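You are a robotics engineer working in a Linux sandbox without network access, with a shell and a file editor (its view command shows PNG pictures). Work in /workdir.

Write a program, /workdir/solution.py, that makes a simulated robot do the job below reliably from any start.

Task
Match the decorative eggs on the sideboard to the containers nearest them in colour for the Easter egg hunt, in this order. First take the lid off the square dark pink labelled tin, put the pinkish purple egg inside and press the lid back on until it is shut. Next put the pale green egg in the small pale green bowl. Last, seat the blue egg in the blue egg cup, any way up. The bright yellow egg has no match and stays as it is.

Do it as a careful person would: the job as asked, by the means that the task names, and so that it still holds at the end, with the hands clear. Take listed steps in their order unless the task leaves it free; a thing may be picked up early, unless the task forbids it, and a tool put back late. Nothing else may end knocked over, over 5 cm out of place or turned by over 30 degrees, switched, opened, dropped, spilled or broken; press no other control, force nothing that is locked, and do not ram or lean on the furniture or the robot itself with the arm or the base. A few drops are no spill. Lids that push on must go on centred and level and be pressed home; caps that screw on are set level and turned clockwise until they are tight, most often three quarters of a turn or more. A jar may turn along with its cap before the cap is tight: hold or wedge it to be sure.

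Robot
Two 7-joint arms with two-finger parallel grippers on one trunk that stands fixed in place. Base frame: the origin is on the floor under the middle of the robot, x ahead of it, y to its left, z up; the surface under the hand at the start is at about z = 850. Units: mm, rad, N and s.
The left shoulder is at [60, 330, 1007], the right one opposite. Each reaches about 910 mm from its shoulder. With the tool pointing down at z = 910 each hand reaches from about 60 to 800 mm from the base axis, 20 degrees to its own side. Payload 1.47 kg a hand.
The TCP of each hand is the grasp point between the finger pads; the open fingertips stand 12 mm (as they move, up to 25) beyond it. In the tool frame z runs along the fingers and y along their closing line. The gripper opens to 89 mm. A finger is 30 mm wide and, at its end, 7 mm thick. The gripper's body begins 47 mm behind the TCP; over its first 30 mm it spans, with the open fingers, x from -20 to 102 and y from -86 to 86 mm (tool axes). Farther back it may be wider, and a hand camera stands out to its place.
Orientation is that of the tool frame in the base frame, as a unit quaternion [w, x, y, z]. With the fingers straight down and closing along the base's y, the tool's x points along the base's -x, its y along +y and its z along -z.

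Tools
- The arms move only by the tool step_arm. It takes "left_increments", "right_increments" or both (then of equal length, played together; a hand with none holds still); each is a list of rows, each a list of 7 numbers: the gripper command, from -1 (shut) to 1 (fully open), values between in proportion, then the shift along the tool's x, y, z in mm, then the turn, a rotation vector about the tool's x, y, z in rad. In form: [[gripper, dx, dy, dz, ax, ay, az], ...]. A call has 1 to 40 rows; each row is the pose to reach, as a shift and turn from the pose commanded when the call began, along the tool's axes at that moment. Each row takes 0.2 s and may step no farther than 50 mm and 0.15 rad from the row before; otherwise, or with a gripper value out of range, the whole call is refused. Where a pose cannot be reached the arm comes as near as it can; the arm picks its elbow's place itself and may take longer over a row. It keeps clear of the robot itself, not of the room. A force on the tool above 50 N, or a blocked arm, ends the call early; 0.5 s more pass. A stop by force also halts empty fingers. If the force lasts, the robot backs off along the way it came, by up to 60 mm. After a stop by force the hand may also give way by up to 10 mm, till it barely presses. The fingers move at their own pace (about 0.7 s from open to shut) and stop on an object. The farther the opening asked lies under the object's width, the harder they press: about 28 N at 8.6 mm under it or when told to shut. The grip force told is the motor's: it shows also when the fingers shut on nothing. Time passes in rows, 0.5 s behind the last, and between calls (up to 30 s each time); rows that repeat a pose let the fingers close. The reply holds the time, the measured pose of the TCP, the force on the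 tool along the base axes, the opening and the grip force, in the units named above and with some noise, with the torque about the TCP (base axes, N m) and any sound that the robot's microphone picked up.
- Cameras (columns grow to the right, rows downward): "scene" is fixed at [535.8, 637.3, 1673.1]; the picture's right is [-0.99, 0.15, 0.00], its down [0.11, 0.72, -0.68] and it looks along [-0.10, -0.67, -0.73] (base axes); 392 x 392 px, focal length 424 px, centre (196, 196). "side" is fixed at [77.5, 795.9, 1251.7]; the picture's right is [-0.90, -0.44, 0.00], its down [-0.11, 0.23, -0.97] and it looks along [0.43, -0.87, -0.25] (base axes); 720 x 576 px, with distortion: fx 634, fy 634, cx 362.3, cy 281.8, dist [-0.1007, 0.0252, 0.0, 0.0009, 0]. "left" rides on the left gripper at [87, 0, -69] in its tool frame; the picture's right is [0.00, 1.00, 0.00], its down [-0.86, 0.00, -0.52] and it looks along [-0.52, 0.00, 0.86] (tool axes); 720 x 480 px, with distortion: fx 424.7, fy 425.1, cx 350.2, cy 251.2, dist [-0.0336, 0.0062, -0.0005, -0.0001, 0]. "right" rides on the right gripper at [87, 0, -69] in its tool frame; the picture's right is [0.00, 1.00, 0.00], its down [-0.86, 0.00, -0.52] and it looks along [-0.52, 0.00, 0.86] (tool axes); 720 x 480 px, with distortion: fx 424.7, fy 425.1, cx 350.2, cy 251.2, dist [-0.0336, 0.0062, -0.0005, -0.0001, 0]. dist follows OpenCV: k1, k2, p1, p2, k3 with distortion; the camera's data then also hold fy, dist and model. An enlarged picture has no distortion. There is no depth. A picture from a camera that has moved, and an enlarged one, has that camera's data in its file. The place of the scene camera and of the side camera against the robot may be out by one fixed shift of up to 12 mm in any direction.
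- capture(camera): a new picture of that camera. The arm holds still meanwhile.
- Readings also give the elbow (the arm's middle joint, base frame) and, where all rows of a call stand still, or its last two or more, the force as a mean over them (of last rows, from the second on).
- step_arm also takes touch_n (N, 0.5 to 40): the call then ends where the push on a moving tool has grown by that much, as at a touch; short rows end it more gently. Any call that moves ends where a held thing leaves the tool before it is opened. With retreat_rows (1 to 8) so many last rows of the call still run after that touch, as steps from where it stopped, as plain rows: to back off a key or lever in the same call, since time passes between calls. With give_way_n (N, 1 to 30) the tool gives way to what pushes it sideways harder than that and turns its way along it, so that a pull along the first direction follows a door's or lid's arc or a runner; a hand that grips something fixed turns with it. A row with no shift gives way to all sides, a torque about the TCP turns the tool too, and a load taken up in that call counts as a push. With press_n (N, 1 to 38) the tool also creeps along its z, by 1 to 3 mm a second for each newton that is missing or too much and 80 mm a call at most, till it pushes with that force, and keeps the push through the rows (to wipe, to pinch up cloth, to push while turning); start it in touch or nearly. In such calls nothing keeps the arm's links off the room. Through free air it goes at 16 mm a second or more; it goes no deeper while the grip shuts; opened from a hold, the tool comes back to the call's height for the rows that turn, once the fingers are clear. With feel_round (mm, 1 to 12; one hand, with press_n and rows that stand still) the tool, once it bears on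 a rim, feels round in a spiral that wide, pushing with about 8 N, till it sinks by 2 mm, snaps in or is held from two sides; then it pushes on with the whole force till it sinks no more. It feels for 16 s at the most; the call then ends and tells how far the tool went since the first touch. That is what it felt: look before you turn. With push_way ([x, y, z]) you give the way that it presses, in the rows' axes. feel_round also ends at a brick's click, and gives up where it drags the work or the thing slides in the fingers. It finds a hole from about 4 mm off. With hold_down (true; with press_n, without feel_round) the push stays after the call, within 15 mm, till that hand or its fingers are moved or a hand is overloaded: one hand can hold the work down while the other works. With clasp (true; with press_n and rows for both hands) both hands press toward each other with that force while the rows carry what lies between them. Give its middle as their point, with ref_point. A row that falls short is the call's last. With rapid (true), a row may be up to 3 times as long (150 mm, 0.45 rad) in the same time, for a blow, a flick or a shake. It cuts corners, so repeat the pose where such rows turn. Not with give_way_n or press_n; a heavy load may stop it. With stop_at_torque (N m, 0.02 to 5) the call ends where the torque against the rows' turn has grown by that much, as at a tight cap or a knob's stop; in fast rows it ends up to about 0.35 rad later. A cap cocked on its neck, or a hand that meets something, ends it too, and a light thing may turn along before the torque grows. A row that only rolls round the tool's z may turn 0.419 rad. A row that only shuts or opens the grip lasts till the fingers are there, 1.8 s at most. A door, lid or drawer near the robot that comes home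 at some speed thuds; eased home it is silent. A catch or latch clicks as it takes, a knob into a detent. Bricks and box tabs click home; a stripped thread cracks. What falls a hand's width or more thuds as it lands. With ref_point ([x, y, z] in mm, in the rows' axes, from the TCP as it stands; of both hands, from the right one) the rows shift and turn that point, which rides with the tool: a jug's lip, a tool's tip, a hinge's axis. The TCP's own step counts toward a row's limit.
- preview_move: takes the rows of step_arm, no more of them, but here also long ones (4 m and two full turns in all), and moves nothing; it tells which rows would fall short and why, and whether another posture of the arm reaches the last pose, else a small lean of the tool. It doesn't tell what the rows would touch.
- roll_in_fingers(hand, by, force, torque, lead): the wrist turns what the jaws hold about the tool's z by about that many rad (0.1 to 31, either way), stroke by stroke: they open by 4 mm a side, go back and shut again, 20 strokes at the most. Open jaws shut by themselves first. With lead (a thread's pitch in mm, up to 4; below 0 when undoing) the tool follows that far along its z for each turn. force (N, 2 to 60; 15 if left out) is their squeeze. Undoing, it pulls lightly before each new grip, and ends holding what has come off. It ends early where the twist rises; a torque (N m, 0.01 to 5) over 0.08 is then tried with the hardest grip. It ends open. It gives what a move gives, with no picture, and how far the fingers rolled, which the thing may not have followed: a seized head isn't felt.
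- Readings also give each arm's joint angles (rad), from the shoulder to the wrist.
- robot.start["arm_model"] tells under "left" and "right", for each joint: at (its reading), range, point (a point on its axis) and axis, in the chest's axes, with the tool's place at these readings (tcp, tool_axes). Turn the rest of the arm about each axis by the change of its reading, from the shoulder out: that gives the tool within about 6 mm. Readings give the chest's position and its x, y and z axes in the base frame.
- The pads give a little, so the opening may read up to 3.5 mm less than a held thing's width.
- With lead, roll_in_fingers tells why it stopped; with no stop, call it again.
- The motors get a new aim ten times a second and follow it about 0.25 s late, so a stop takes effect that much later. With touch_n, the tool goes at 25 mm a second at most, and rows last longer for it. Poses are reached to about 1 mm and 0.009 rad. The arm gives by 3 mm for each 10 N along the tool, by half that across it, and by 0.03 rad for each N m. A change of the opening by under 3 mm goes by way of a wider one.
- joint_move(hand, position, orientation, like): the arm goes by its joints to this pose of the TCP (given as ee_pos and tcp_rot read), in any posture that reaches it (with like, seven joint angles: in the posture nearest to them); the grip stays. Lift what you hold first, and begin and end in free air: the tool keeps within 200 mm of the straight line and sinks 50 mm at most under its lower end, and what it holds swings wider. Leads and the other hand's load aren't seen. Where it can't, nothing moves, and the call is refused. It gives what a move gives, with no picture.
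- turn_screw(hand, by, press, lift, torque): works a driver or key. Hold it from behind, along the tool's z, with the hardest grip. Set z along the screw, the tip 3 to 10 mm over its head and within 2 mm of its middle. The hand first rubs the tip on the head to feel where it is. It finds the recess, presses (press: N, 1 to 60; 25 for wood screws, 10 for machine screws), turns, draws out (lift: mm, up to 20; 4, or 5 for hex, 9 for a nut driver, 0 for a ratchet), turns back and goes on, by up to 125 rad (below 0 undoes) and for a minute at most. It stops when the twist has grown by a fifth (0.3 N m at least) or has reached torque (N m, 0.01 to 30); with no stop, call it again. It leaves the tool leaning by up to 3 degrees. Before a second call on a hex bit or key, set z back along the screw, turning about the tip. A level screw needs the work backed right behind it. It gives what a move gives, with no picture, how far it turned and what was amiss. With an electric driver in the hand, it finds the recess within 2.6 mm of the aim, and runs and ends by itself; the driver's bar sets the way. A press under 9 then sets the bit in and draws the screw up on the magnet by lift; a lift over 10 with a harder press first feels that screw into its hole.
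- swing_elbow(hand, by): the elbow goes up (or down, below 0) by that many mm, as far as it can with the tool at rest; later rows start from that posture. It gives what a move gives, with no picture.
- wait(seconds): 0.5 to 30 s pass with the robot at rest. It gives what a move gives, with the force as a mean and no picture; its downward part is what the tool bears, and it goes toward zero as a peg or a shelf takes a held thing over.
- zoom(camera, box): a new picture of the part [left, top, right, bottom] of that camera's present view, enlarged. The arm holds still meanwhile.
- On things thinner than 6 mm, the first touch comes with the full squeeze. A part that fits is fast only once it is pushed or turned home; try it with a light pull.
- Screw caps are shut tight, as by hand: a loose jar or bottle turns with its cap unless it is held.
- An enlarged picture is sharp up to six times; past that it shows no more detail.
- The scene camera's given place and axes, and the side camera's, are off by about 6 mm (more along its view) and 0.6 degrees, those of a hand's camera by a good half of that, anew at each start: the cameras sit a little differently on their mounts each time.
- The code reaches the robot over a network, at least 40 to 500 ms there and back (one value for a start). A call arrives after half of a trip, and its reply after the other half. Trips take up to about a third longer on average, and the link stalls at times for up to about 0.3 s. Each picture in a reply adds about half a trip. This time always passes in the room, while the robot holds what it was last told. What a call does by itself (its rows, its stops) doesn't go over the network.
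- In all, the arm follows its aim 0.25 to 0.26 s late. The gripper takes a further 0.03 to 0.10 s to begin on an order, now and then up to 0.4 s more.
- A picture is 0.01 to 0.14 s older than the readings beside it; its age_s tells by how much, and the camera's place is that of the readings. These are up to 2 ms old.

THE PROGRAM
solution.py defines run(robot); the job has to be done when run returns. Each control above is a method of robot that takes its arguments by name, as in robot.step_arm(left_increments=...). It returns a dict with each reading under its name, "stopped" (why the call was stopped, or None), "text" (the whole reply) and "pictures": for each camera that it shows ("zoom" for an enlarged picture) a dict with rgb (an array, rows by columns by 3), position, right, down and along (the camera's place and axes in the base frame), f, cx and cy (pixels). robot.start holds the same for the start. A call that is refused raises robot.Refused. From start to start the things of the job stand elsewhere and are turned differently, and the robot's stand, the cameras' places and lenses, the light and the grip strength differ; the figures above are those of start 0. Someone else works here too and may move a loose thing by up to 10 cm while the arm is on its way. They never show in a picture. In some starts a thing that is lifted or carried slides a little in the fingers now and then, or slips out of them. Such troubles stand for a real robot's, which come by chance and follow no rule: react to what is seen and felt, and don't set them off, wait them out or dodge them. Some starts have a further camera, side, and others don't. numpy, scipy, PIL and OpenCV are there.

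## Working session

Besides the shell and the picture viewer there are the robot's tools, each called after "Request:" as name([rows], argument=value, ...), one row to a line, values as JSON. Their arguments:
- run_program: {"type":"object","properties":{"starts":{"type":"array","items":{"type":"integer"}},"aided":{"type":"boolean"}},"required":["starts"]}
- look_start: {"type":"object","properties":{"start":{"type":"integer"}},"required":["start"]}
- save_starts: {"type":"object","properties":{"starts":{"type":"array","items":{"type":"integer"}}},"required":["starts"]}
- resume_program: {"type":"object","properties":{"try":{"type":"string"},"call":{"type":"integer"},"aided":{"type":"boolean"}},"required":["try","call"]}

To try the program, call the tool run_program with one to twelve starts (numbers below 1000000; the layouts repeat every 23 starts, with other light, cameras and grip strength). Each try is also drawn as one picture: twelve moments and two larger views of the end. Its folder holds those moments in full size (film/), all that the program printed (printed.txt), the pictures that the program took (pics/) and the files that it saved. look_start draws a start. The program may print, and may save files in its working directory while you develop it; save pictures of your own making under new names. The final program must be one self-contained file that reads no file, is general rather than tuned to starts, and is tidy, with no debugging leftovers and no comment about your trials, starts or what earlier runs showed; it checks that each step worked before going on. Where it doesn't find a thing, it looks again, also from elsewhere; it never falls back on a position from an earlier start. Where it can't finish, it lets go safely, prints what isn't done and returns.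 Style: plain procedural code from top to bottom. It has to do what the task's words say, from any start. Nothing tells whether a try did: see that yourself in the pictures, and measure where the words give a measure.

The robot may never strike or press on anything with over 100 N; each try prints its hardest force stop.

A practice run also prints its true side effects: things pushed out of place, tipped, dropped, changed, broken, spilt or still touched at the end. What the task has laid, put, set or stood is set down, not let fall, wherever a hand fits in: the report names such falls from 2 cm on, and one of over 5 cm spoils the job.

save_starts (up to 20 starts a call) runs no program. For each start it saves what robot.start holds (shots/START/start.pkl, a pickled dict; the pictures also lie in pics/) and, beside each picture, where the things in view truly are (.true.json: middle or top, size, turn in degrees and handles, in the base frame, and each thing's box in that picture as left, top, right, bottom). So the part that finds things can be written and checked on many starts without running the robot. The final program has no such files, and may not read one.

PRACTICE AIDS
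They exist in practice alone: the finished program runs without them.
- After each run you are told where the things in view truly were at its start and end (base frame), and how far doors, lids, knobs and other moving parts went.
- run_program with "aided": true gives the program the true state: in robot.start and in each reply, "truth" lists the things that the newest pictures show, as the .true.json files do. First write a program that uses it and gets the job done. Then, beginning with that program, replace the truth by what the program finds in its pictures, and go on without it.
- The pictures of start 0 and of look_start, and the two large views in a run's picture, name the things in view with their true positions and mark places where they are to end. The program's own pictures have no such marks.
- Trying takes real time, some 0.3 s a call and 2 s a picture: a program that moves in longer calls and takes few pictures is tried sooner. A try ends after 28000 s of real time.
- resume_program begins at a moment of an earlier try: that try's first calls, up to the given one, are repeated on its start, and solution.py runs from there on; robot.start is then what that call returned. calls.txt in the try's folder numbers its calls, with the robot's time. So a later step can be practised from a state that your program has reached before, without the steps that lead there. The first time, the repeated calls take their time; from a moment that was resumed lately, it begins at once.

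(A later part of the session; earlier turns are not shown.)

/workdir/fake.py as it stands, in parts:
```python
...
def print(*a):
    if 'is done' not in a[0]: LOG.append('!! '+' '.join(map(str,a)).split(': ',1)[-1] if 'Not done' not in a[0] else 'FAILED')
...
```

Request:
run_program(starts=[351065,874224,172443,571818,731097,251482,399887,490777,413668,885234,553380,699515], aided=false)

```text
start 351065: the program ran to its end; ended at 271 s after 136 calls; force stops 0; side effects: none; picture: runs/029_start351065/film.png
truly, at the start (base frame, mm): tea tin middle [406.0, -268.0, 906.0], turned 7.0 degrees; decorative egg middle [393.0, 150.0, 868.0], turned -180.0 degrees; decorative egg middle [571.0, -66.0, 872.0], turned -172.0 degrees; small bowl middle [646.0, 82.0, 873.0], turned -87.0 degrees; decorative egg middle [463.0, 50.0, 868.0], turned -180.0 degrees; egg cup middle [352.0, 60.0, 881.0], turned -30.0 degrees; lid middle [406.0, -268.0, 957.0], turned 7.0 degrees; table lamp switch middle [444.0, -470.0, 942.0], slid to -0.0 (shut 0.0, open 2.0); table lamp middle [528.0, -470.0, 1060.0], turned -90.0 degrees; teapot lid middle [486.0, 347.0, 979.0], turned -120.0 degrees
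truly, at the end (base frame, mm): tea tin middle [405.0, -270.0, 906.0], turned 6.0 degrees; decorative egg middle [403.0, -260.0, 872.0], turned 154.0 degrees; decorative egg middle [641.0, 108.0, 874.0], turned -172.0 degrees; small bowl middle [646.0, 82.0, 873.0], turned -87.0 degrees; decorative egg middle [350.0, 60.0, 906.0], turned 116.0 degrees; egg cup middle [352.0, 60.0, 881.0], turned -30.0 degrees; lid middle [405.0, -270.0, 957.0], turned -84.0 degrees; teapot lid middle [486.0, 347.0, 979.0], turned -120.0 degrees
truly, parts that move: table lamp switch slides from 0 (shut) to 2 (open) mm: -0 at the start, -0 to -0 on the way, -0 at the end; top right sideboard drawer slides from 0 (shut) to 338 (open) mm: 0 at the start, 0 to 0 on the way, 0 at the end; top left sideboard drawer slides from 0 (shut) to 338 (open) mm: 0 at the start, 0 to 0 on the way, 0 at the end

start 874224: the program ran to its end; ended at 273 s after 135 calls; force stops 0; side effects: none; picture: runs/029_start874224/film.png
truly, at the start (base frame, mm): tea tin middle [324.0, -199.0, 906.0], turned -125.0 degrees; decorative egg middle [343.0, 200.0, 868.0], turned 180.0 degrees; decorative egg middle [576.0, -78.0, 872.0], turned -112.0 degrees; small bowl middle [630.0, 123.0, 873.0], turned -80.0 degrees; decorative egg middle [413.0, 100.0, 868.0], turned 180.0 degrees; egg cup middle [272.0, 12.0, 881.0], turned -94.0 degrees; lid middle [324.0, -199.0, 957.0], turned -125.0 degrees; table lamp switch middle [394.0, -420.0, 942.0], slid to -0.0 (shut 0.0, open 2.0); teapot lid middle [436.0, 397.0, 979.0], turned -120.0 degrees; table lamp middle [478.0, -420.0, 1060.0], turned -90.0 degrees; teapot middle [438.0, 400.0, 909.0], turned -120.0 degrees
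truly, at the end (base frame, mm): tea tin middle [325.0, -198.0, 906.0], turned -125.0 degrees; decorative egg middle [334.0, -188.0, 872.0], turned 61.0 degrees; decorative egg middle [625.0, 150.0, 874.0], turned -169.0 degrees; small bowl middle [630.0, 123.0, 873.0], turned -80.0 degrees; decorative egg middle [273.0, 10.0, 906.0], turned 82.0 degrees; egg cup middle [272.0, 12.0, 881.0], turned -94.0 degrees; lid middle [325.0, -198.0, 957.0], turned -126.0 degrees; teapot lid middle [436.0, 397.0, 979.0], turned -120.0 degrees; table lamp switch middle [394.0, -420.0, 942.0], slid to -0.0 (shut 0.0, open 2.0)
truly, parts that move: table lamp switch slides from 0 (shut) to 2 (open) mm: -0 at the start, -0 to -0 on the way, -0 at the end; top right sideboard drawer slides from 0 (shut) to 338 (open) mm: 0 at the start, 0 to 0 on the way, 0 at the end; top left sideboard drawer slides from 0 (shut) to 338 (open) mm: 0 at the start, 0 to 0 on the way, 0 at the end

start 172443: the program ran to its end; ended at 261 s after 140 calls; force stops 0; side effects: none; picture: runs/029_start172443/film.png
truly, at the start (base frame, mm): tea tin middle [346.0, -212.0, 906.0], turned -138.0 degrees; decorative egg middle [393.0, 200.0, 868.0], turned 180.0 degrees; decorative egg middle [497.0, -222.0, 872.0], turned -149.0 degrees; small bowl middle [592.0, 143.0, 873.0], turned 70.0 degrees; decorative egg middle [463.0, 100.0, 868.0], turned 180.0 degrees; egg cup middle [374.0, 78.0, 881.0], turned 29.0 degrees; lid middle [346.0, -212.0, 957.0], turned -138.0 degrees; table lamp switch middle [444.0, -420.0, 942.0], slid to -0.0 (shut 0.0, open 2.0); teapot lid middle [486.0, 397.0, 979.0], turned -120.0 degrees; table lamp middle [528.0, -420.0, 1060.0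], turned -90.0 degrees; teapot middle [488.0, 400.0, 909.0], turned -120.0 degrees
truly, at the end (base frame, mm): tea tin middle [345.0, -211.0, 906.0], turned -138.0 degrees; decorative egg middle [359.0, -204.0, 872.0], turned 56.0 degrees; decorative egg middle [600.0, 118.0, 873.0], turned -160.0 degrees; small bowl middle [592.0, 143.0, 873.0], turned 70.0 degrees; decorative egg middle [374.0, 80.0, 905.0], turned -115.0 degrees; egg cup middle [374.0, 78.0, 881.0], turned 29.0 degrees; lid middle [345.0, -211.0, 957.0], turned -138.0 degrees; teapot lid middle [486.0, 397.0, 979.0], turned -120.0 degrees; table lamp switch middle [444.0, -420.0, 942.0], slid to -0.0 (shut 0.0, open 2.0)
truly, parts that move: table lamp switch slides from 0 (shut) to 2 (open) mm: -0 at the start, -0 to -0 on the way, -0 at the end; top right sideboard drawer slides from 0 (shut) to 338 (open) mm: 0 at the start, 0 to 0 on the way, 0 at the end; top left sideboard drawer slides from 0 (shut) to 338 (open) mm: 0 at the start, 0 to 0 on the way, 0 at the end

start 571818: the program ran to its end; ended at 259 s after 136 calls; force stops 0; side effects: none; picture: runs/029_start571818/film.png
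truly, at the start (base frame, mm): tea tin middle [365.0, -206.0, 906.0], turned 111.0 degrees; decorative egg middle [393.0, 150.0, 868.0], turned -180.0 degrees; decorative egg middle [574.0, -71.0, 872.0], turned -161.0 degrees; small bowl middle [586.0, 66.0, 873.0], turned 179.0 degrees; decorative egg middle [463.0, 50.0, 868.0], turned -180.0 degrees; egg cup middle [341.0, -95.0, 881.0], turned -120.0 degrees; lid middle [365.0, -206.0, 957.0], turned 111.0 degrees; teapot lid middle [486.0, 347.0, 979.0], turned -120.0 degrees; teapot middle [488.0, 350.0, 909.0], turned -120.0 degrees; table lamp switch middle [444.0, -470.0, 942.0], slid to -0.0 (shut 0.0, open 2.0)
truly, at the end (base frame, mm): tea tin middle [365.0, -203.0, 906.0], turned 110.0 degrees; decorative egg middle [373.0, -201.0, 872.0], turned 150.0 degrees; decorative egg middle [595.0, 40.0, 874.0], turned 176.0 degrees; small bowl middle [586.0, 66.0, 873.0], turned 179.0 degrees; decorative egg middle [340.0, -96.0, 906.0], turned 117.0 degrees; egg cup middle [341.0, -95.0, 881.0], turned -120.0 degrees; lid middle [365.0, -203.0, 957.0], turned 110.0 degrees; teapot lid middle [486.0, 347.0, 979.0], turned -120.0 degrees
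truly, parts that move: table lamp switch slides from 0 (shut) to 2 (open) mm: -0 at the start, -0 to -0 on the way, -0 at the end; top right sideboard drawer slides from 0 (shut) to 338 (open) mm: 0 at the start, 0 to 0 on the way, 0 at the end; top left sideboard drawer slides from 0 (shut) to 338 (open) mm: 0 at the start, 0 to 0 on the way, 0 at the end

start 731097: the program ran to its end; ended at 280 s after 153 calls; force stops 0; side effects: none; picture: runs/029_start731097/film.png
truly, at the start (base frame, mm): tea tin middle [407.0, -115.0, 906.0], turned 69.0 degrees; decorative egg middle [343.0, 200.0, 868.0], turned -180.0 degrees; decorative egg middle [567.0, -221.0, 872.0], turned 42.0 degrees; small bowl middle [543.0, 170.0, 873.0], turned -180.0 degrees; decorative egg middle [413.0, 100.0, 868.0], turned -180.0 degrees; egg cup middle [293.0, -8.0, 881.0], turned -161.0 degrees; lid middle [407.0, -115.0, 957.0], turned 69.0 degrees; table lamp switch middle [394.0, -420.0, 942.0], slid to -0.0 (shut 0.0, open 2.0); teapot lid middle [436.0, 397.0, 979.0], turned -120.0 degrees; table lamp middle [478.0, -420.0, 1060.0], turned -90.0 degrees; decorative egg middle [603.0, 10.0, 875.0], turned -180.0 degrees; teapot middle [438.0, 400.0, 909.0], turned -120.0 degrees
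truly, at the end (base frame, mm): tea tin middle [407.0, -116.0, 906.0], turned 69.0 degrees; decorative egg middle [414.0, -119.0, 872.0], turned 122.0 degrees; decorative egg middle [551.0, 146.0, 873.0], turned 35.0 degrees; small bowl middle [543.0, 170.0, 873.0], turned 180.0 degrees; decorative egg middle [293.0, -10.0, 906.0], turned 142.0 degrees; egg cup middle [293.0, -8.0, 881.0], turned -161.0 degrees; lid middle [407.0, -116.0, 957.0], turned 69.0 degrees; teapot lid middle [436.0, 397.0, 979.0], turned -120.0 degrees; table lamp switch middle [394.0, -420.0, 942.0], slid to -0.0 (shut 0.0, open 2.0)
truly, parts that move: table lamp switch slides from 0 (shut) to 2 (open) mm: -0 at the start, -0 to -0 on the way, -0 at the end; top right sideboard drawer slides from 0 (shut) to 338 (open) mm: 0 at the start, 0 to 0 on the way, 0 at the end; right sideboard door turns from 0 (shut) to 108 (open) degrees: 0 at the start, 0 to 0 on the way, 0 at the end; top left sideboard drawer slides from 0 (shut) to 338 (open) mm: 0 at the start, 0 to 0 on the way, 0 at the end

start 251482: the program ran to its end; ended at 292 s after 139 calls; force stops 0; side effects: none; picture: runs/029_start251482/film.png
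truly, at the start (base frame, mm): tea tin middle [396.0, -119.0, 906.0], turned 10.0 degrees; decorative egg middle [393.0, 250.0, 868.0], turned 180.0 degrees; decorative egg middle [633.0, -181.0, 872.0], turned 47.0 degrees; small bowl middle [625.0, 211.0, 873.0], turned -97.0 degrees; decorative egg middle [463.0, 150.0, 868.0], turned 180.0 degrees; egg cup middle [622.0, -32.0, 881.0], turned -142.0 degrees; lid middle [396.0, -119.0, 957.0], turned 10.0 degrees; teapot lid middle [486.0, 447.0, 979.0], turned -120.0 degrees; table lamp switch middle [444.0, -370.0, 942.0], slid to -0.0 (shut 0.0, open 2.0); teapot middle [488.0, 450.0, 909.0], turned -120.0 degrees; decorative egg middle [653.0, 60.0, 875.0], turned 180.0 degrees
truly, at the end (base frame, mm): tea tin middle [396.0, -120.0, 906.0], turned 10.0 degrees; decorative egg middle [401.0, -118.0, 872.0], turned 149.0 degrees; decorative egg middle [644.0, 193.0, 873.0], turned 74.0 degrees; small bowl middle [625.0, 211.0, 873.0], turned -97.0 degrees; decorative egg middle [623.0, -34.0, 906.0], turned 176.0 degrees; egg cup middle [622.0, -32.0, 881.0], turned -142.0 degrees; lid middle [396.0, -120.0, 957.0], turned 10.0 degrees; table lamp switch middle [444.0, -370.0, 942.0], slid to -0.0 (shut 0.0, open 2.0)
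truly, parts that move: table lamp switch slides from 0 (shut) to 2 (open) mm: -0 at the start, -0 to -0 on the way, -0 at the end; top right sideboard drawer slides from 0 (shut) to 338 (open) mm: 0 at the start, 0 to 0 on the way, 0 at the end; top left sideboard drawer slides from 0 (shut) to 338 (open) mm: 0 at the start, 0 to 0 on the way, 0 at the end

start 399887: the program ran to its end; ended at 263 s after 139 calls; force stops 0; side effects: none; picture: runs/029_start399887/film.png
truly, at the start (base frame, mm): tea tin middle [352.0, -153.0, 906.0], turned -117.0 degrees; decorative egg middle [393.0, 250.0, 868.0], turned 180.0 degrees; decorative egg middle [507.0, -207.0, 872.0], turned -83.0 degrees; small bowl middle [618.0, 175.0, 873.0], turned -97.0 degrees; decorative egg middle [463.0, 150.0, 868.0], turned 180.0 degrees; egg cup middle [527.0, -33.0, 881.0], turned 131.0 degrees; lid middle [352.0, -153.0, 957.0], turned -117.0 degrees; table lamp switch middle [444.0, -370.0, 942.0], slid to -0.0 (shut 0.0, open 2.0); table lamp middle [528.0, -370.0, 1060.0], turned -90.0 degrees
truly, at the end (base frame, mm): tea tin middle [353.0, -151.0, 906.0], turned -116.0 degrees; decorative egg middle [359.0, -164.0, 872.0], turned 97.0 degrees; decorative egg middle [608.0, 155.0, 873.0], turned -3.0 degrees; small bowl middle [618.0, 175.0, 873.0], turned -97.0 degrees; decorative egg middle [529.0, -34.0, 905.0], turned 164.0 degrees; egg cup middle [527.0, -33.0, 881.0], turned 131.0 degrees; lid middle [353.0, -151.0, 957.0], turned -116.0 degrees; table lamp switch middle [444.0, -370.0, 942.0], slid to -0.0 (shut 0.0, open 2.0)
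truly, parts that move: table lamp switch slides from 0 (shut) to 2 (open) mm: -0 at the start, -0 to -0 on the way, -0 at the end; top right sideboard drawer slides from 0 (shut) to 338 (open) mm: 0 at the start, 0 to 0 on the way, 0 at the end; top left sideboard drawer slides from 0 (shut) to 338 (open) mm: 0 at the start, 0 to 0 on the way, 0 at the end; kettle switch turns from 0 (shut) to 14 (open) degrees: 0 at the start, 0 to 0 on the way, 0 at the end

start 490777: the program ran to its end; ended at 287 s after 140 calls; force stops 0; side effects: none; picture: runs/029_start490777/film.png
truly, at the start (base frame, mm): tea tin middle [346.0, -154.0, 906.0], turned -83.0 degrees; decorative egg middle [343.0, 200.0, 868.0], turned 180.0 degrees; decorative egg middle [498.0, -67.0, 872.0], turned -94.0 degrees; small bowl middle [579.0, 138.0, 873.0], turned -13.0 degrees; decorative egg middle [413.0, 100.0, 868.0], turned 180.0 degrees; egg cup middle [478.0, -156.0, 881.0], turned 17.0 degrees; lid middle [346.0, -154.0, 957.0], turned -83.0 degrees; table lamp switch middle [394.0, -420.0, 942.0], slid to -0.0 (shut 0.0, open 2.0); table lamp middle [478.0, -420.0, 1060.0], turned -90.0 degrees; decorative egg middle [603.0, 10.0, 875.0], turned 180.0 degrees
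truly, at the end (base frame, mm): tea tin middle [348.0, -153.0, 906.0], turned -83.0 degrees; decorative egg middle [352.0, -155.0, 872.0], turned 57.0 degrees; decorative egg middle [583.0, 135.0, 878.0], turned -48.0 degrees; small bowl middle [579.0, 138.0, 873.0], turned -13.0 degrees; decorative egg middle [478.0, -156.0, 904.0], turned 180.0 degrees; egg cup middle [478.0, -156.0, 881.0], turned 17.0 degrees; lid middle [348.0, -153.0, 957.0], turned -83.0 degrees; teapot lid middle [436.0, 397.0, 979.0], turned -120.0 degrees; table lamp switch middle [394.0, -420.0, 942.0], slid to -0.0 (shut 0.0, open 2.0)
truly, parts that move: table lamp switch slides from 0 (shut) to 2 (open) mm: -0 at the start, -0 to -0 on the way, -0 at the end; top right sideboard drawer slides from 0 (shut) to 338 (open) mm: 0 at the start, 0 to 0 on the way, 0 at the end; top left sideboard drawer slides from 0 (shut) to 338 (open) mm: 0 at the start, 0 to 0 on the way, 0 at the end

start 413668: the program ran to its end; ended at 237 s after 139 calls; force stops 0; side effects: none; picture: runs/029_start413668/film.png
truly, at the start (base frame, mm): tea tin middle [338.0, -196.0, 906.0], turned -98.0 degrees; decorative egg middle [393.0, 200.0, 868.0], turned 180.0 degrees; decorative egg middle [485.0, -124.0, 872.0], turned -154.0 degrees; small bowl middle [641.0, 136.0, 873.0], turned 116.0 degrees; decorative egg middle [463.0, 100.0, 868.0], turned 180.0 degrees; egg cup middle [601.0, -64.0, 881.0], turned 40.0 degrees; lid middle [338.0, -196.0, 957.0], turned -98.0 degrees; table lamp switch middle [444.0, -420.0, 942.0], slid to -0.0 (shut 0.0, open 2.0)
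truly, at the end (base frame, mm): tea tin middle [337.0, -195.0, 906.0], turned -97.0 degrees; decorative egg middle [335.0, -184.0, 872.0], turned 132.0 degrees; decorative egg middle [636.0, 137.0, 878.0], turned -108.0 degrees; small bowl middle [641.0, 136.0, 873.0], turned 116.0 degrees; decorative egg middle [601.0, -66.0, 905.0], turned 176.0 degrees; egg cup middle [601.0, -64.0, 881.0], turned 40.0 degrees; lid middle [337.0, -195.0, 957.0], turned -98.0 degrees; teapot lid middle [486.0, 397.0, 979.0], turned -120.0 degrees; table lamp switch middle [444.0, -420.0, 942.0], slid to -0.0 (shut 0.0, open 2.0)
truly, parts that move: table lamp switch slides from 0 (shut) to 2 (open) mm: -0 at the start, -0 to -0 on the way, -0 at the end; top right sideboard drawer slides from 0 (shut) to 338 (open) mm: 0 at the start, 0 to 0 on the way, 0 at the end; top left sideboard drawer slides from 0 (shut) to 338 (open) mm: 0 at the start, 0 to 0 on the way, 0 at the end

start 885234: the program ran to its end; ended at 318 s after 150 calls; force stops 0; side effects: none; picture: runs/029_start885234/film.png
truly, at the start (base frame, mm): tea tin middle [405.0, -115.0, 906.0], turned -58.0 degrees; decorative egg middle [393.0, 200.0, 868.0], turned -180.0 degrees; decorative egg middle [561.0, -249.0, 872.0], turned 67.0 degrees; small bowl middle [637.0, 148.0, 873.0], turned -113.0 degrees; decorative egg middle [463.0, 100.0, 868.0], turned -180.0 degrees; egg cup middle [544.0, -114.0, 881.0], turned -71.0 degrees; lid middle [405.0, -115.0, 957.0], turned -58.0 degrees; teapot lid middle [486.0, 397.0, 979.0], turned -120.0 degrees; table lamp switch middle [444.0, -420.0, 942.0], slid to -0.0 (shut 0.0, open 2.0); table lamp middle [528.0, -420.0,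 1060.0], turned -90.0 degrees; teapot middle [488.0, 400.0, 909.0], turned -120.0 degrees
truly, at the end (base frame, mm): tea tin middle [403.0, -116.0, 906.0], turned -57.0 degrees; decorative egg middle [412.0, -107.0, 872.0], turned 162.0 degrees; decorative egg middle [635.0, 131.0, 873.0], turned -18.0 degrees; small bowl middle [637.0, 148.0, 873.0], turned -113.0 degrees; decorative egg middle [545.0, -115.0, 906.0], turned 166.0 degrees; egg cup middle [544.0, -114.0, 881.0], turned -72.0 degrees; lid middle [403.0, -116.0, 957.0], turned -58.0 degrees; teapot lid middle [486.0, 397.0, 979.0], turned -120.0 degrees; table lamp switch middle [444.0, -420.0, 942.0], slid to -0.0 (shut 0.0, open 2.0)
truly, parts that move: table lamp switch slides from 0 (shut) to 2 (open) mm: -0 at the start, -0 to -0 on the way, -0 at the end; top right sideboard drawer slides from 0 (shut) to 338 (open) mm: 0 at the start, 0 to 0 on the way, 0 at the end; top left sideboard drawer slides from 0 (shut) to 338 (open) mm: 0 at the start, 0 to 0 on the way, 0 at the end; right sideboard door turns from 0 (shut) to 108 (open) degrees: 0 at the start, 0 to 0 on the way, 0 at the end

start 553380: the program ran to its end; ended at 290 s after 146 calls; force stops 0; side effects: none; picture: runs/029_start553380/film.png
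truly, at the start (base frame, mm): tea tin middle [396.0, -119.0, 906.0], turned 10.0 degrees; decorative egg middle [393.0, 250.0, 868.0], turned 180.0 degrees; decorative egg middle [633.0, -181.0, 872.0], turned 47.0 degrees; small bowl middle [625.0, 211.0, 873.0], turned -97.0 degrees; decorative egg middle [463.0, 150.0, 868.0], turned 180.0 degrees; egg cup middle [622.0, -32.0, 881.0], turned -142.0 degrees; lid middle [396.0, -119.0, 957.0], turned 10.0 degrees; teapot lid middle [486.0, 447.0, 979.0], turned -120.0 degrees; table lamp switch middle [444.0, -370.0, 942.0], slid to -0.0 (shut 0.0, open 2.0)
truly, at the end (base frame, mm): tea tin middle [396.0, -119.0, 906.0], turned 10.0 degrees; decorative egg middle [412.0, -125.0, 872.0], turned 146.0 degrees; decorative egg middle [639.0, 192.0, 873.0], turned 47.0 degrees; small bowl middle [625.0, 211.0, 873.0], turned -97.0 degrees; decorative egg middle [621.0, -34.0, 906.0], turned 178.0 degrees; egg cup middle [622.0, -32.0, 881.0], turned -142.0 degrees; lid middle [396.0, -119.0, 957.0], turned 10.0 degrees; table lamp switch middle [444.0, -370.0, 942.0], slid to -0.0 (shut 0.0, open 2.0)
truly, parts that move: table lamp switch slides from 0 (shut) to 2 (open) mm: -0 at the start, -0 to -0 on the way, -0 at the end; top right sideboard drawer slides from 0 (shut) to 338 (open) mm: 0 at the start, 0 to 0 on the way, 0 at the end; top left sideboard drawer slides from 0 (shut) to 338 (open) mm: 0 at the start, 0 to 0 on the way, 0 at the end

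start 699515: the program ran to its end; ended at 254 s after 139 calls; force stops 0; side effects: none; picture: runs/029_start699515/film.png
truly, at the start (base frame, mm): tea tin middle [406.0, -268.0, 906.0], turned 7.0 degrees; decorative egg middle [393.0, 150.0, 868.0], turned -180.0 degrees; decorative egg middle [571.0, -66.0, 872.0], turned -172.0 degrees; small bowl middle [646.0, 82.0, 873.0], turned -87.0 degrees; decorative egg middle [463.0, 50.0, 868.0], turned -180.0 degrees; egg cup middle [352.0, 60.0, 881.0], turned -30.0 degrees; lid middle [406.0, -268.0, 957.0], turned 7.0 degrees; table lamp switch middle [444.0, -470.0, 942.0], slid to -0.0 (shut 0.0, open 2.0); teapot lid middle [486.0, 347.0, 979.0], turned -120.0 degrees; table lamp middle [528.0, -470.0, 1060.0], turned -90.0 degrees
truly, at the end (base frame, mm): tea tin middle [409.0, -269.0, 906.0], turned 6.0 degrees; decorative egg middle [407.0, -261.0, 872.0], turned 140.0 degrees; decorative egg middle [643.0, 78.0, 878.0], turned -145.0 degrees; small bowl middle [646.0, 82.0, 873.0], turned -87.0 degrees; decorative egg middle [350.0, 60.0, 906.0], turned 119.0 degrees; egg cup middle [352.0, 60.0, 881.0], turned -30.0 degrees; lid middle [409.0, -269.0, 957.0], turned -173.0 degrees; teapot lid middle [486.0, 347.0, 979.0], turned -120.0 degrees
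truly, parts that move: table lamp switch slides from 0 (shut) to 2 (open) mm: -0 at the start, -0 to -0 on the way, -0 at the end; top right sideboard drawer slides from 0 (shut) to 338 (open) mm: 0 at the start, 0 to 0 on the way, 0 at the end; top left sideboard drawer slides from 0 (shut) to 338 (open) mm: 0 at the start, 0 to 0 on the way, 0 at the end
```

```bash
cd /workdir; cat runs/029_*/printed.txt | wc -c; python - <<'E'
import glob
for d in sorted(glob.glob('runs/02[789]_*')):
    try: k=[l.split()[3] for l in open(d+'/calls.txt') if len(l.split())>3]
    except FileNotFoundError: continue
    runs=[];n=0
    for c in k+['x']:
        if c=='step_arm': n+=1
        else:
            if n>6: runs.append(n)
            n=0
    print(d.split('start')[1],len(k),runs,end=' | ')
E
```

```text
0
300 139 [7, 11] | 301 193 [7, 26, 8] | 302 140 [7, 9] | 303 139 [7, 9] | 304 147 [7, 15] | 305 145 [7, 20] | 306 140 [7, 9] | 307 152 [7, 24] | 308 138 [7, 11] | 309 135 [7, 9] | 310 144 [7, 11] | 311 137 [7, 9] | 313 176 [7, 47] | 314 139 [7, 11] | 315 137 [7, 13] | 316 194 [7, 67] | 317 139 [7, 11] | 318 146 [7, 11] | 319 146 [7, 9] | 320 146 [7, 9] | 321 140 [7, 9] | 322 136 [7, 9] | 4717 160 [7, 11, 8] | 172443 140 [7, 9] | 251482 139 [7, 11] | 351065 136 [7, 11] | 399887 139 [7, 9] | 413668 139 [7, 11] | 490777 140 [7, 9] | 553380 146 [7, 17] | 571818 136 [7, 9] | 699515 139 [7, 11] | 731097 153 [7, 20] | 874224 135 [7, 9] | 885234 150 [7, 20] | 
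```

Request:
run_program(starts=[747908,697026,39602,83222,381290,278409,905372,91349,760864,841275,594728,40163], aided=false)

```text
start 747908: the program ran to its end; ended at 276 s after 138 calls; force stops 0; side effects: none; picture: runs/030_start747908/film.png
truly, at the start (base frame, mm): tea tin middle [324.0, -199.0, 906.0], turned -125.0 degrees; decorative egg middle [343.0, 200.0, 868.0], turned -180.0 degrees; decorative egg middle [576.0, -78.0, 872.0], turned -112.0 degrees; small bowl middle [630.0, 123.0, 873.0], turned -80.0 degrees; decorative egg middle [413.0, 100.0, 868.0], turned -180.0 degrees; egg cup middle [272.0, 12.0, 881.0], turned -94.0 degrees; lid middle [324.0, -199.0, 957.0], turned -125.0 degrees; teapot lid middle [436.0, 397.0, 979.0], turned -120.0 degrees; table lamp switch middle [394.0, -420.0, 942.0], slid to -0.0 (shut 0.0, open 2.0); table lamp middle [478.0, -420.0, 1060.0], turned -90.0 degrees; teapot middle [438.0, 400.0, 909.0], turned -120.0 degrees
truly, at the end (base frame, mm): tea tin middle [323.0, -198.0, 906.0], turned -125.0 degrees; decorative egg middle [328.0, -191.0, 872.0], turned -172.0 degrees; decorative egg middle [613.0, 144.0, 873.0], turned -118.0 degrees; small bowl middle [630.0, 123.0, 873.0], turned -80.0 degrees; decorative egg middle [271.0, 10.0, 906.0], turned 121.0 degrees; egg cup middle [272.0, 12.0, 881.0], turned -94.0 degrees; lid middle [323.0, -198.0, 957.0], turned -125.0 degrees; teapot lid middle [436.0, 397.0, 979.0], turned -120.0 degrees; table lamp switch middle [394.0, -420.0, 942.0], slid to -0.0 (shut 0.0, open 2.0)
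truly, parts that move: table lamp switch slides from 0 (shut) to 2 (open) mm: -0 at the start, -0 to -0 on the way, -0 at the end; top right sideboard drawer slides from 0 (shut) to 338 (open) mm: 0 at the start, 0 to 0 on the way, 0 at the end; top left sideboard drawer slides from 0 (shut) to 338 (open) mm: 0 at the start, 0 to 0 on the way, 0 at the end

start 697026: the program ran to its end; ended at 267 s after 145 calls; force stops 0; side effects: none; picture: runs/030_start697026/film.png
truly, at the start (base frame, mm): tea tin middle [479.0, -124.0, 906.0], turned -163.0 degrees; decorative egg middle [443.0, 250.0, 868.0], turned 180.0 degrees; decorative egg middle [629.0, -172.0, 872.0], turned -145.0 degrees; small bowl middle [691.0, 191.0, 873.0], turned -59.0 degrees; decorative egg middle [513.0, 150.0, 868.0], turned 180.0 degrees; egg cup middle [608.0, 2.0, 881.0], turned 81.0 degrees; lid middle [479.0, -124.0, 957.0], turned -163.0 degrees; table lamp switch middle [494.0, -370.0, 942.0], slid to -0.0 (shut 0.0, open 2.0); table lamp middle [578.0, -370.0, 1060.0], turned -90.0 degrees
truly, at the end (base frame, mm): tea tin middle [481.0, -125.0, 906.0], turned -163.0 degrees; decorative egg middle [482.0, -121.0, 872.0], turned 156.0 degrees; decorative egg middle [712.0, 180.0, 873.0], turned -118.0 degrees; small bowl middle [691.0, 191.0, 873.0], turned -59.0 degrees; decorative egg middle [610.0, 1.0, 905.0], turned 168.0 degrees; egg cup middle [608.0, 2.0, 881.0], turned 81.0 degrees; lid middle [481.0, -125.0, 957.0], turned 107.0 degrees; table lamp switch middle [494.0, -370.0, 942.0], slid to -0.0 (shut 0.0, open 2.0)
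truly, parts that move: table lamp switch slides from 0 (shut) to 2 (open) mm: -0 at the start, -0 to -0 on the way, -0 at the end; top right sideboard drawer slides from 0 (shut) to 338 (open) mm: 0 at the start, 0 to 0 on the way, 0 at the end; top left sideboard drawer slides from 0 (shut) to 338 (open) mm: 0 at the start, 0 to 0 on the way, 0 at the end

start 39602: the program ran to its end; ended at 270 s after 151 calls; force stops 0; side effects: none; picture: runs/030_start39602/film.png
truly, at the start (base frame, mm): tea tin middle [407.0, -115.0, 906.0], turned 69.0 degrees; decorative egg middle [343.0, 200.0, 868.0], turned 180.0 degrees; decorative egg middle [567.0, -221.0, 872.0], turned 42.0 degrees; small bowl middle [543.0, 170.0, 873.0], turned 180.0 degrees; decorative egg middle [413.0, 100.0, 868.0], turned 180.0 degrees; egg cup middle [293.0, -8.0, 881.0], turned -161.0 degrees; lid middle [407.0, -115.0, 957.0], turned 69.0 degrees; table lamp switch middle [394.0, -420.0, 942.0], slid to -0.0 (shut 0.0, open 2.0); table lamp middle [478.0, -420.0, 1060.0], turned -90.0 degrees; decorative egg middle [603.0, 10.0, 875.0], turned 180.0 degrees; teapot lid middle [436.0, 397.0, 979.0], turned -120.0 degrees
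truly, at the end (base frame, mm): tea tin middle [408.0, -117.0, 906.0], turned 69.0 degrees; decorative egg middle [404.0, -102.0, 872.0], turned 125.0 degrees; decorative egg middle [548.0, 146.0, 873.0], turned 19.0 degrees; small bowl middle [543.0, 170.0, 873.0], turned 180.0 degrees; decorative egg middle [293.0, -8.0, 904.0], turned 139.0 degrees; egg cup middle [293.0, -8.0, 881.0], turned -161.0 degrees; lid middle [408.0, -117.0, 957.0], turned 69.0 degrees; teapot lid middle [436.0, 397.0, 979.0], turned -120.0 degrees; table lamp switch middle [394.0, -420.0, 942.0], slid to -0.0 (shut 0.0, open 2.0)
truly, parts that move: table lamp switch slides from 0 (shut) to 2 (open) mm: -0 at the start, -0 to -0 on the way, -0 at the end; top right sideboard drawer slides from 0 (shut) to 338 (open) mm: 0 at the start, 0 to 0 on the way, 0 at the end; top left sideboard drawer slides from 0 (shut) to 338 (open) mm: 0 at the start, 0 to 0 on the way, 0 at the end

start 83222: the program ran to its end; ended at 256 s after 138 calls; force stops 0; side effects: none; picture: runs/030_start83222/film.png
truly, at the start (base frame, mm): tea tin middle [461.0, -202.0, 906.0], turned -143.0 degrees; decorative egg middle [443.0, 200.0, 868.0], turned 180.0 degrees; decorative egg middle [640.0, -67.0, 872.0], turned -36.0 degrees; small bowl middle [646.0, 139.0, 873.0], turned 49.0 degrees; decorative egg middle [513.0, 100.0, 868.0], turned 180.0 degrees; egg cup middle [397.0, 118.0, 881.0], turned 30.0 degrees; lid middle [461.0, -202.0, 957.0], turned -143.0 degrees; table lamp switch middle [494.0, -420.0, 942.0], slid to -0.0 (shut 0.0, open 2.0)
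truly, at the end (base frame, mm): tea tin middle [460.0, -203.0, 906.0], turned -143.0 degrees; decorative egg middle [450.0, -197.0, 872.0], turned 176.0 degrees; decorative egg middle [637.0, 166.0, 875.0], turned -22.0 degrees; small bowl middle [646.0, 139.0, 873.0], turned 49.0 degrees; decorative egg middle [417.0, 63.0, 905.0], turned 137.0 degrees; egg cup middle [419.0, 63.0, 881.0], turned 36.0 degrees; lid middle [460.0, -203.0, 957.0], turned -144.0 degrees
truly, parts that move: table lamp switch slides from 0 (shut) to 2 (open) mm: -0 at the start, -0 to -0 on the way, -0 at the end; top right sideboard drawer slides from 0 (shut) to 338 (open) mm: 0 at the start, 0 to 0 on the way, 0 at the end; top left sideboard drawer slides from 0 (shut) to 338 (open) mm: 0 at the start, 0 to 0 on the way, 0 at the end

start 381290: the program ran to its end; ended at 287 s after 149 calls; force stops 0; side effects: none; picture: runs/030_start381290/film.png
truly, at the start (base frame, mm): tea tin middle [407.0, -115.0, 906.0], turned 69.0 degrees; decorative egg middle [343.0, 200.0, 868.0], turned 180.0 degrees; decorative egg middle [567.0, -221.0, 872.0], turned 42.0 degrees; small bowl middle [543.0, 170.0, 873.0], turned 180.0 degrees; decorative egg middle [413.0, 100.0, 868.0], turned 180.0 degrees; egg cup middle [293.0, -8.0, 881.0], turned -161.0 degrees; lid middle [407.0, -115.0, 957.0], turned 69.0 degrees; table lamp switch middle [394.0, -420.0, 942.0], slid to -0.0 (shut 0.0, open 2.0); table lamp middle [478.0, -420.0, 1060.0], turned -90.0 degrees; teapot lid middle [436.0, 397.0, 979.0], turned -120.0 degrees
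truly, at the end (base frame, mm): tea tin middle [407.0, -117.0, 906.0], turned 69.0 degrees; decorative egg middle [404.0, -100.0, 872.0], turned 97.0 degrees; decorative egg middle [551.0, 143.0, 874.0], turned 35.0 degrees; small bowl middle [543.0, 170.0, 873.0], turned 180.0 degrees; decorative egg middle [294.0, -8.0, 904.0], turned 112.0 degrees; egg cup middle [293.0, -8.0, 881.0], turned -161.0 degrees; lid middle [407.0, -117.0, 957.0], turned 69.0 degrees; teapot lid middle [436.0, 397.0, 979.0], turned -120.0 degrees; table lamp switch middle [394.0, -420.0, 942.0], slid to -0.0 (shut 0.0, open 2.0)
truly, parts that move: table lamp switch slides from 0 (shut) to 2 (open) mm: -0 at the start, -0 to -0 on the way, -0 at the end; top right sideboard drawer slides from 0 (shut) to 338 (open) mm: 0 at the start, 0 to 0 on the way, 0 at the end; top left sideboard drawer slides from 0 (shut) to 338 (open) mm: 0 at the start, 0 to 0 on the way, 0 at the end

start 278409: the program ran to its end; ended at 254 s after 134 calls; force stops 0; side effects: none; picture: runs/030_start278409/film.png
truly, at the start (base frame, mm): tea tin middle [323.0, -200.0, 906.0], turned -126.0 degrees; decorative egg middle [343.0, 200.0, 868.0], turned 180.0 degrees; decorative egg middle [576.0, -78.0, 872.0], turned -112.0 degrees; small bowl middle [630.0, 123.0, 873.0], turned -80.0 degrees; decorative egg middle [413.0, 100.0, 868.0], turned 180.0 degrees; egg cup middle [272.0, 12.0, 881.0], turned -94.0 degrees; lid middle [323.0, -200.0, 957.0], turned -126.0 degrees; table lamp switch middle [394.0, -420.0, 942.0], slid to -0.0 (shut 0.0, open 2.0); table lamp middle [478.0, -420.0, 1060.0], turned -90.0 degrees; teapot lid middle [436.0, 397.0, 979.0],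 turned -120.0 degrees
truly, at the end (base frame, mm): tea tin middle [324.0, -198.0, 906.0], turned -126.0 degrees; decorative egg middle [312.0, -194.0, 872.0], turned -148.0 degrees; decorative egg middle [625.0, 150.0, 874.0], turned -175.0 degrees; small bowl middle [630.0, 123.0, 873.0], turned -80.0 degrees; decorative egg middle [271.0, 11.0, 906.0], turned 131.0 degrees; egg cup middle [272.0, 12.0, 881.0], turned -94.0 degrees; lid middle [324.0, -198.0, 957.0], turned -126.0 degrees; teapot lid middle [436.0, 397.0, 979.0], turned -120.0 degrees; table lamp switch middle [394.0, -420.0, 942.0], slid to -0.0 (shut 0.0, open 2.0)
truly, parts that move: table lamp switch slides from 0 (shut) to 2 (open) mm: -0 at the start, -0 to -0 on the way, -0 at the end; top right sideboard drawer slides from 0 (shut) to 338 (open) mm: 0 at the start, 0 to 0 on the way, 0 at the end; top left sideboard drawer slides from 0 (shut) to 338 (open) mm: 0 at the start, 0 to 0 on the way, 0 at the end

start 905372: the program ran to its end; ended at 296 s after 138 calls; force stops 0; side effects: none; picture: runs/030_start905372/film.png
truly, at the start (base frame, mm): tea tin middle [396.0, -119.0, 906.0], turned 10.0 degrees; decorative egg middle [393.0, 250.0, 868.0], turned 180.0 degrees; decorative egg middle [633.0, -181.0, 872.0], turned 47.0 degrees; small bowl middle [625.0, 211.0, 873.0], turned -97.0 degrees; decorative egg middle [463.0, 150.0, 868.0], turned 180.0 degrees; egg cup middle [622.0, -32.0, 881.0], turned -142.0 degrees; lid middle [396.0, -119.0, 957.0], turned 10.0 degrees; teapot lid middle [486.0, 447.0, 979.0], turned -120.0 degrees; table lamp switch middle [444.0, -370.0, 942.0], slid to -0.0 (shut 0.0, open 2.0)
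truly, at the end (base frame, mm): tea tin middle [397.0, -119.0, 906.0], turned 10.0 degrees; decorative egg middle [388.0, -116.0, 872.0], turned 151.0 degrees; decorative egg middle [640.0, 189.0, 874.0], turned 43.0 degrees; small bowl middle [625.0, 211.0, 873.0], turned -97.0 degrees; decorative egg middle [621.0, -34.0, 906.0], turned 180.0 degrees; egg cup middle [622.0, -32.0, 881.0], turned -142.0 degrees; lid middle [397.0, -119.0, 957.0], turned 10.0 degrees; table lamp switch middle [444.0, -370.0, 942.0], slid to -0.0 (shut 0.0, open 2.0)
truly, parts that move: table lamp switch slides from 0 (shut) to 2 (open) mm: -0 at the start, -0 to -0 on the way, -0 at the end; top right sideboard drawer slides from 0 (shut) to 338 (open) mm: 0 at the start, 0 to 0 on the way, 0 at the end; top left sideboard drawer slides from 0 (shut) to 338 (open) mm: 0 at the start, 0 to 0 on the way, 0 at the end

start 91349: the program ran to its end; ended at 254 s after 141 calls; force stops 0; side effects: none; picture: runs/030_start91349/film.png
truly, at the start (base frame, mm): tea tin middle [406.0, -268.0, 906.0], turned 7.0 degrees; decorative egg middle [393.0, 150.0, 868.0], turned 180.0 degrees; decorative egg middle [571.0, -66.0, 872.0], turned -172.0 degrees; small bowl middle [646.0, 82.0, 873.0], turned -87.0 degrees; decorative egg middle [463.0, 50.0, 868.0], turned 180.0 degrees; egg cup middle [352.0, 60.0, 881.0], turned -30.0 degrees; lid middle [406.0, -268.0, 957.0], turned 7.0 degrees; table lamp switch middle [444.0, -470.0, 942.0], slid to -0.0 (shut 0.0, open 2.0); teapot lid middle [486.0, 347.0, 979.0], turned -120.0 degrees; table lamp middle [528.0, -470.0, 1060.0], turned -90.0 degrees
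truly, at the end (base frame, mm): tea tin middle [405.0, -267.0, 906.0], turned 6.0 degrees; decorative egg middle [418.0, -262.0, 872.0], turned 139.0 degrees; decorative egg middle [656.0, 108.0, 874.0], turned 155.0 degrees; small bowl middle [646.0, 82.0, 873.0], turned -87.0 degrees; decorative egg middle [352.0, 58.0, 906.0], turned 117.0 degrees; egg cup middle [352.0, 60.0, 881.0], turned -30.0 degrees; lid middle [405.0, -267.0, 957.0], turned -83.0 degrees; teapot lid middle [486.0, 347.0, 979.0], turned -120.0 degrees
truly, parts that move: table lamp switch slides from 0 (shut) to 2 (open) mm: -0 at the start, -0 to -0 on the way, -0 at the end; top right sideboard drawer slides from 0 (shut) to 338 (open) mm: 0 at the start, 0 to 0 on the way, 0 at the end; top left sideboard drawer slides from 0 (shut) to 338 (open) mm: 0 at the start, 0 to 0 on the way, 0 at the end

start 760864: the program ran to its end; ended at 245 s after 137 calls; force stops 0; side effects: none; picture: runs/030_start760864/film.png
truly, at the start (base frame, mm): tea tin middle [372.0, -86.0, 906.0], turned -179.0 degrees; decorative egg middle [393.0, 250.0, 868.0], turned 180.0 degrees; decorative egg middle [590.0, -170.0, 872.0], turned 103.0 degrees; small bowl middle [607.0, 184.0, 873.0], turned 7.0 degrees; decorative egg middle [463.0, 150.0, 868.0], turned 180.0 degrees; egg cup middle [557.0, -31.0, 881.0], turned -156.0 degrees; lid middle [372.0, -86.0, 957.0], turned -179.0 degrees; table lamp switch middle [444.0, -370.0, 942.0], slid to -0.0 (shut 0.0, open 2.0); table lamp middle [528.0, -370.0, 1060.0], turned -90.0 degrees; teapot lid middle [486.0, 447.0, 979.0], turned -120.0 degrees
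truly, at the end (base frame, mm): tea tin middle [370.0, -86.0, 906.0], turned -179.0 degrees; decorative egg middle [378.0, -86.0, 872.0], turned 141.0 degrees; decorative egg middle [609.0, 188.0, 878.0], turned 133.0 degrees; small bowl middle [607.0, 184.0, 873.0], turned 7.0 degrees; decorative egg middle [557.0, -32.0, 905.0], turned 162.0 degrees; egg cup middle [557.0, -31.0, 881.0], turned -156.0 degrees; lid middle [370.0, -86.0, 957.0], turned -89.0 degrees; table lamp switch middle [444.0, -370.0, 942.0], slid to -0.0 (shut 0.0, open 2.0)
truly, parts that move: table lamp switch slides from 0 (shut) to 2 (open) mm: -0 at the start, -0 to -0 on the way, -0 at the end; top right sideboard drawer slides from 0 (shut) to 338 (open) mm: 0 at the start, 0 to 0 on the way, 0 at the end; top left sideboard drawer slides from 0 (shut) to 338 (open) mm: 0 at the start, 0 to 0 on the way, 0 at the end

start 841275: the program ran to its end; ended at 259 s after 144 calls; force stops 0; side effects: none; picture: runs/030_start841275/film.png
truly, at the start (base frame, mm): tea tin middle [449.0, -229.0, 906.0], turned -3.0 degrees; decorative egg middle [443.0, 150.0, 868.0], turned 180.0 degrees; decorative egg middle [607.0, -220.0, 872.0], turned 166.0 degrees; small bowl middle [695.0, 88.0, 873.0], turned -134.0 degrees; decorative egg middle [513.0, 50.0, 868.0], turned 180.0 degrees; egg cup middle [615.0, -59.0, 881.0], turned -101.0 degrees; lid middle [449.0, -229.0, 957.0], turned -3.0 degrees; table lamp switch middle [494.0, -470.0, 942.0], slid to -0.0 (shut 0.0, open 2.0); table lamp middle [578.0, -470.0, 1060.0], turned -90.0 degrees
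truly, at the end (base frame, mm): tea tin middle [452.0, -228.0, 906.0], turned -4.0 degrees; decorative egg middle [440.0, -225.0, 872.0], turned -144.0 degrees; decorative egg middle [716.0, 71.0, 873.0], turned -136.0 degrees; small bowl middle [695.0, 88.0, 873.0], turned -134.0 degrees; decorative egg middle [615.0, -59.0, 904.0], turned -137.0 degrees; egg cup middle [615.0, -59.0, 881.0], turned -101.0 degrees; lid middle [452.0, -228.0, 957.0], turned 86.0 degrees; teapot lid middle [536.0, 347.0, 979.0], turned -120.0 degrees
truly, parts that move: table lamp switch slides from 0 (shut) to 2 (open) mm: -0 at the start, -0 to -0 on the way, -0 at the end; top right sideboard drawer slides from 0 (shut) to 338 (open) mm: 0 at the start, 0 to 0 on the way, 0 at the end; top left sideboard drawer slides from 0 (shut) to 338 (open) mm: 0 at the start, 0 to 0 on the way, 0 at the end

start 594728: the program ran to its end; ended at 267 s after 135 calls; force stops 0; side effects: none; picture: runs/030_start594728/film.png
truly, at the start (base frame, mm): tea tin middle [323.0, -201.0, 906.0], turned -126.0 degrees; decorative egg middle [343.0, 200.0, 868.0], turned 180.0 degrees; decorative egg middle [576.0, -78.0, 872.0], turned -112.0 degrees; small bowl middle [630.0, 123.0, 873.0], turned -80.0 degrees; decorative egg middle [413.0, 100.0, 868.0], turned 180.0 degrees; egg cup middle [272.0, 12.0, 881.0], turned -94.0 degrees; lid middle [323.0, -201.0, 957.0], turned -126.0 degrees; teapot lid middle [436.0, 397.0, 979.0], turned -120.0 degrees; table lamp switch middle [394.0, -420.0, 942.0], slid to -0.0 (shut 0.0, open 2.0); decorative egg middle [603.0, 10.0, 875.0], turned 180.0 degrees; teapot middle [438.0, 400.0, 909.0], turned -120.0 degrees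; table lamp middle [478.0, -420.0, 1060.0], turned -90.0 degrees
truly, at the end (base frame, mm): tea tin middle [325.0, -202.0, 906.0], turned -126.0 degrees; decorative egg middle [332.0, -194.0, 872.0], turned -175.0 degrees; decorative egg middle [616.0, 145.0, 874.0], turned -122.0 degrees; small bowl middle [630.0, 123.0, 873.0], turned -80.0 degrees; decorative egg middle [270.0, 12.0, 906.0], turned 118.0 degrees; egg cup middle [272.0, 12.0, 881.0], turned -94.0 degrees; lid middle [325.0, -202.0, 957.0], turned -126.0 degrees; teapot lid middle [436.0, 397.0, 979.0], turned -120.0 degrees; table lamp switch middle [394.0, -420.0, 942.0], slid to -0.0 (shut 0.0, open 2.0)
truly, parts that move: table lamp switch slides from 0 (shut) to 2 (open) mm: -0 at the start, -0 to -0 on the way, -0 at the end; top right sideboard drawer slides from 0 (shut) to 338 (open) mm: 0 at the start, 0 to 0 on the way, 0 at the end; top left sideboard drawer slides from 0 (shut) to 338 (open) mm: 0 at the start, 0 to 0 on the way, 0 at the end

start 40163: the program ran to its end; ended at 284 s after 160 calls; force stops 0; side effects: none; picture: runs/030_start40163/film.png
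truly, at the start (base frame, mm): tea tin middle [513.0, -62.0, 906.0], turned -98.0 degrees; decorative egg middle [443.0, 250.0, 868.0], turned 180.0 degrees; decorative egg middle [619.0, -167.0, 872.0], turned 17.0 degrees; small bowl middle [729.0, 201.0, 873.0], turned -105.0 degrees; decorative egg middle [513.0, 150.0, 868.0], turned 180.0 degrees; egg cup middle [617.0, 76.0, 881.0], turned 173.0 degrees; lid middle [513.0, -62.0, 957.0], turned -98.0 degrees; table lamp switch middle [494.0, -370.0, 942.0], slid to -0.0 (shut 0.0, open 2.0); teapot lid middle [536.0, 447.0, 979.0], turned -120.0 degrees; table lamp middle [578.0, -370.0, 1060.0], turned -90.0 degrees; teapot middle [538.0, 450.0, 909.0], turned -120.0 degrees
truly, at the end (base frame, mm): tea tin middle [514.0, -61.0, 906.0], turned -97.0 degrees; decorative egg middle [512.0, -58.0, 872.0], turned -148.0 degrees; decorative egg middle [721.0, 227.0, 874.0], turned -2.0 degrees; small bowl middle [729.0, 201.0, 873.0], turned -105.0 degrees; decorative egg middle [619.0, 76.0, 906.0], turned -122.0 degrees; egg cup middle [617.0, 76.0, 881.0], turned 173.0 degrees; table lamp switch middle [494.0, -370.0, 942.0], slid to -0.0 (shut 0.0, open 2.0)
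truly, parts that move: table lamp switch slides from 0 (shut) to 2 (open) mm: -0 at the start, -0 to -0 on the way, -0 at the end; top right sideboard drawer slides from 0 (shut) to 338 (open) mm: 0 at the start, 0 to 0 on the way, 0 at the end; top left sideboard drawer slides from 0 (shut) to 338 (open) mm: 0 at the start, 0 to 0 on the way, 0 at the end
```

```bash
cd /workdir; cat runs/030_*/printed.txt | wc -c; python - <<'E'
from PIL import Image, ImageDraw
import glob
W=Image.new('RGB',(1800,900))
fs=sorted(glob.glob('runs/030_start83222/film/*.png'))
for k,f in enumerate(fs):
    im=Image.open(f).convert('RGB').resize((300,300)); ImageDraw.Draw(im).text((4,4),'83222 '+f.split('/')[-1],fill=(255,255,0)); W.paste(im,((k%6)*300,(k//6)*300))
fs=[sorted(glob.glob('runs/030_start40163/film/*.png'))[-1]]+sorted(glob.glob('runs/030_start40163/pics/*.png'))[-2:]
x=0
for f in fs:
    im=Image.open(f).convert('RGB'); im=im.resize((im.size[0]*300//im.size[1],300)); ImageDraw.Draw(im).text((4,4),'40163 '+f.split('/')[-1],fill=(255,255,0)); W.paste(im,(x,600)); x+=im.size[0]
W.save('view_030.png')
E
```

```text
0
```

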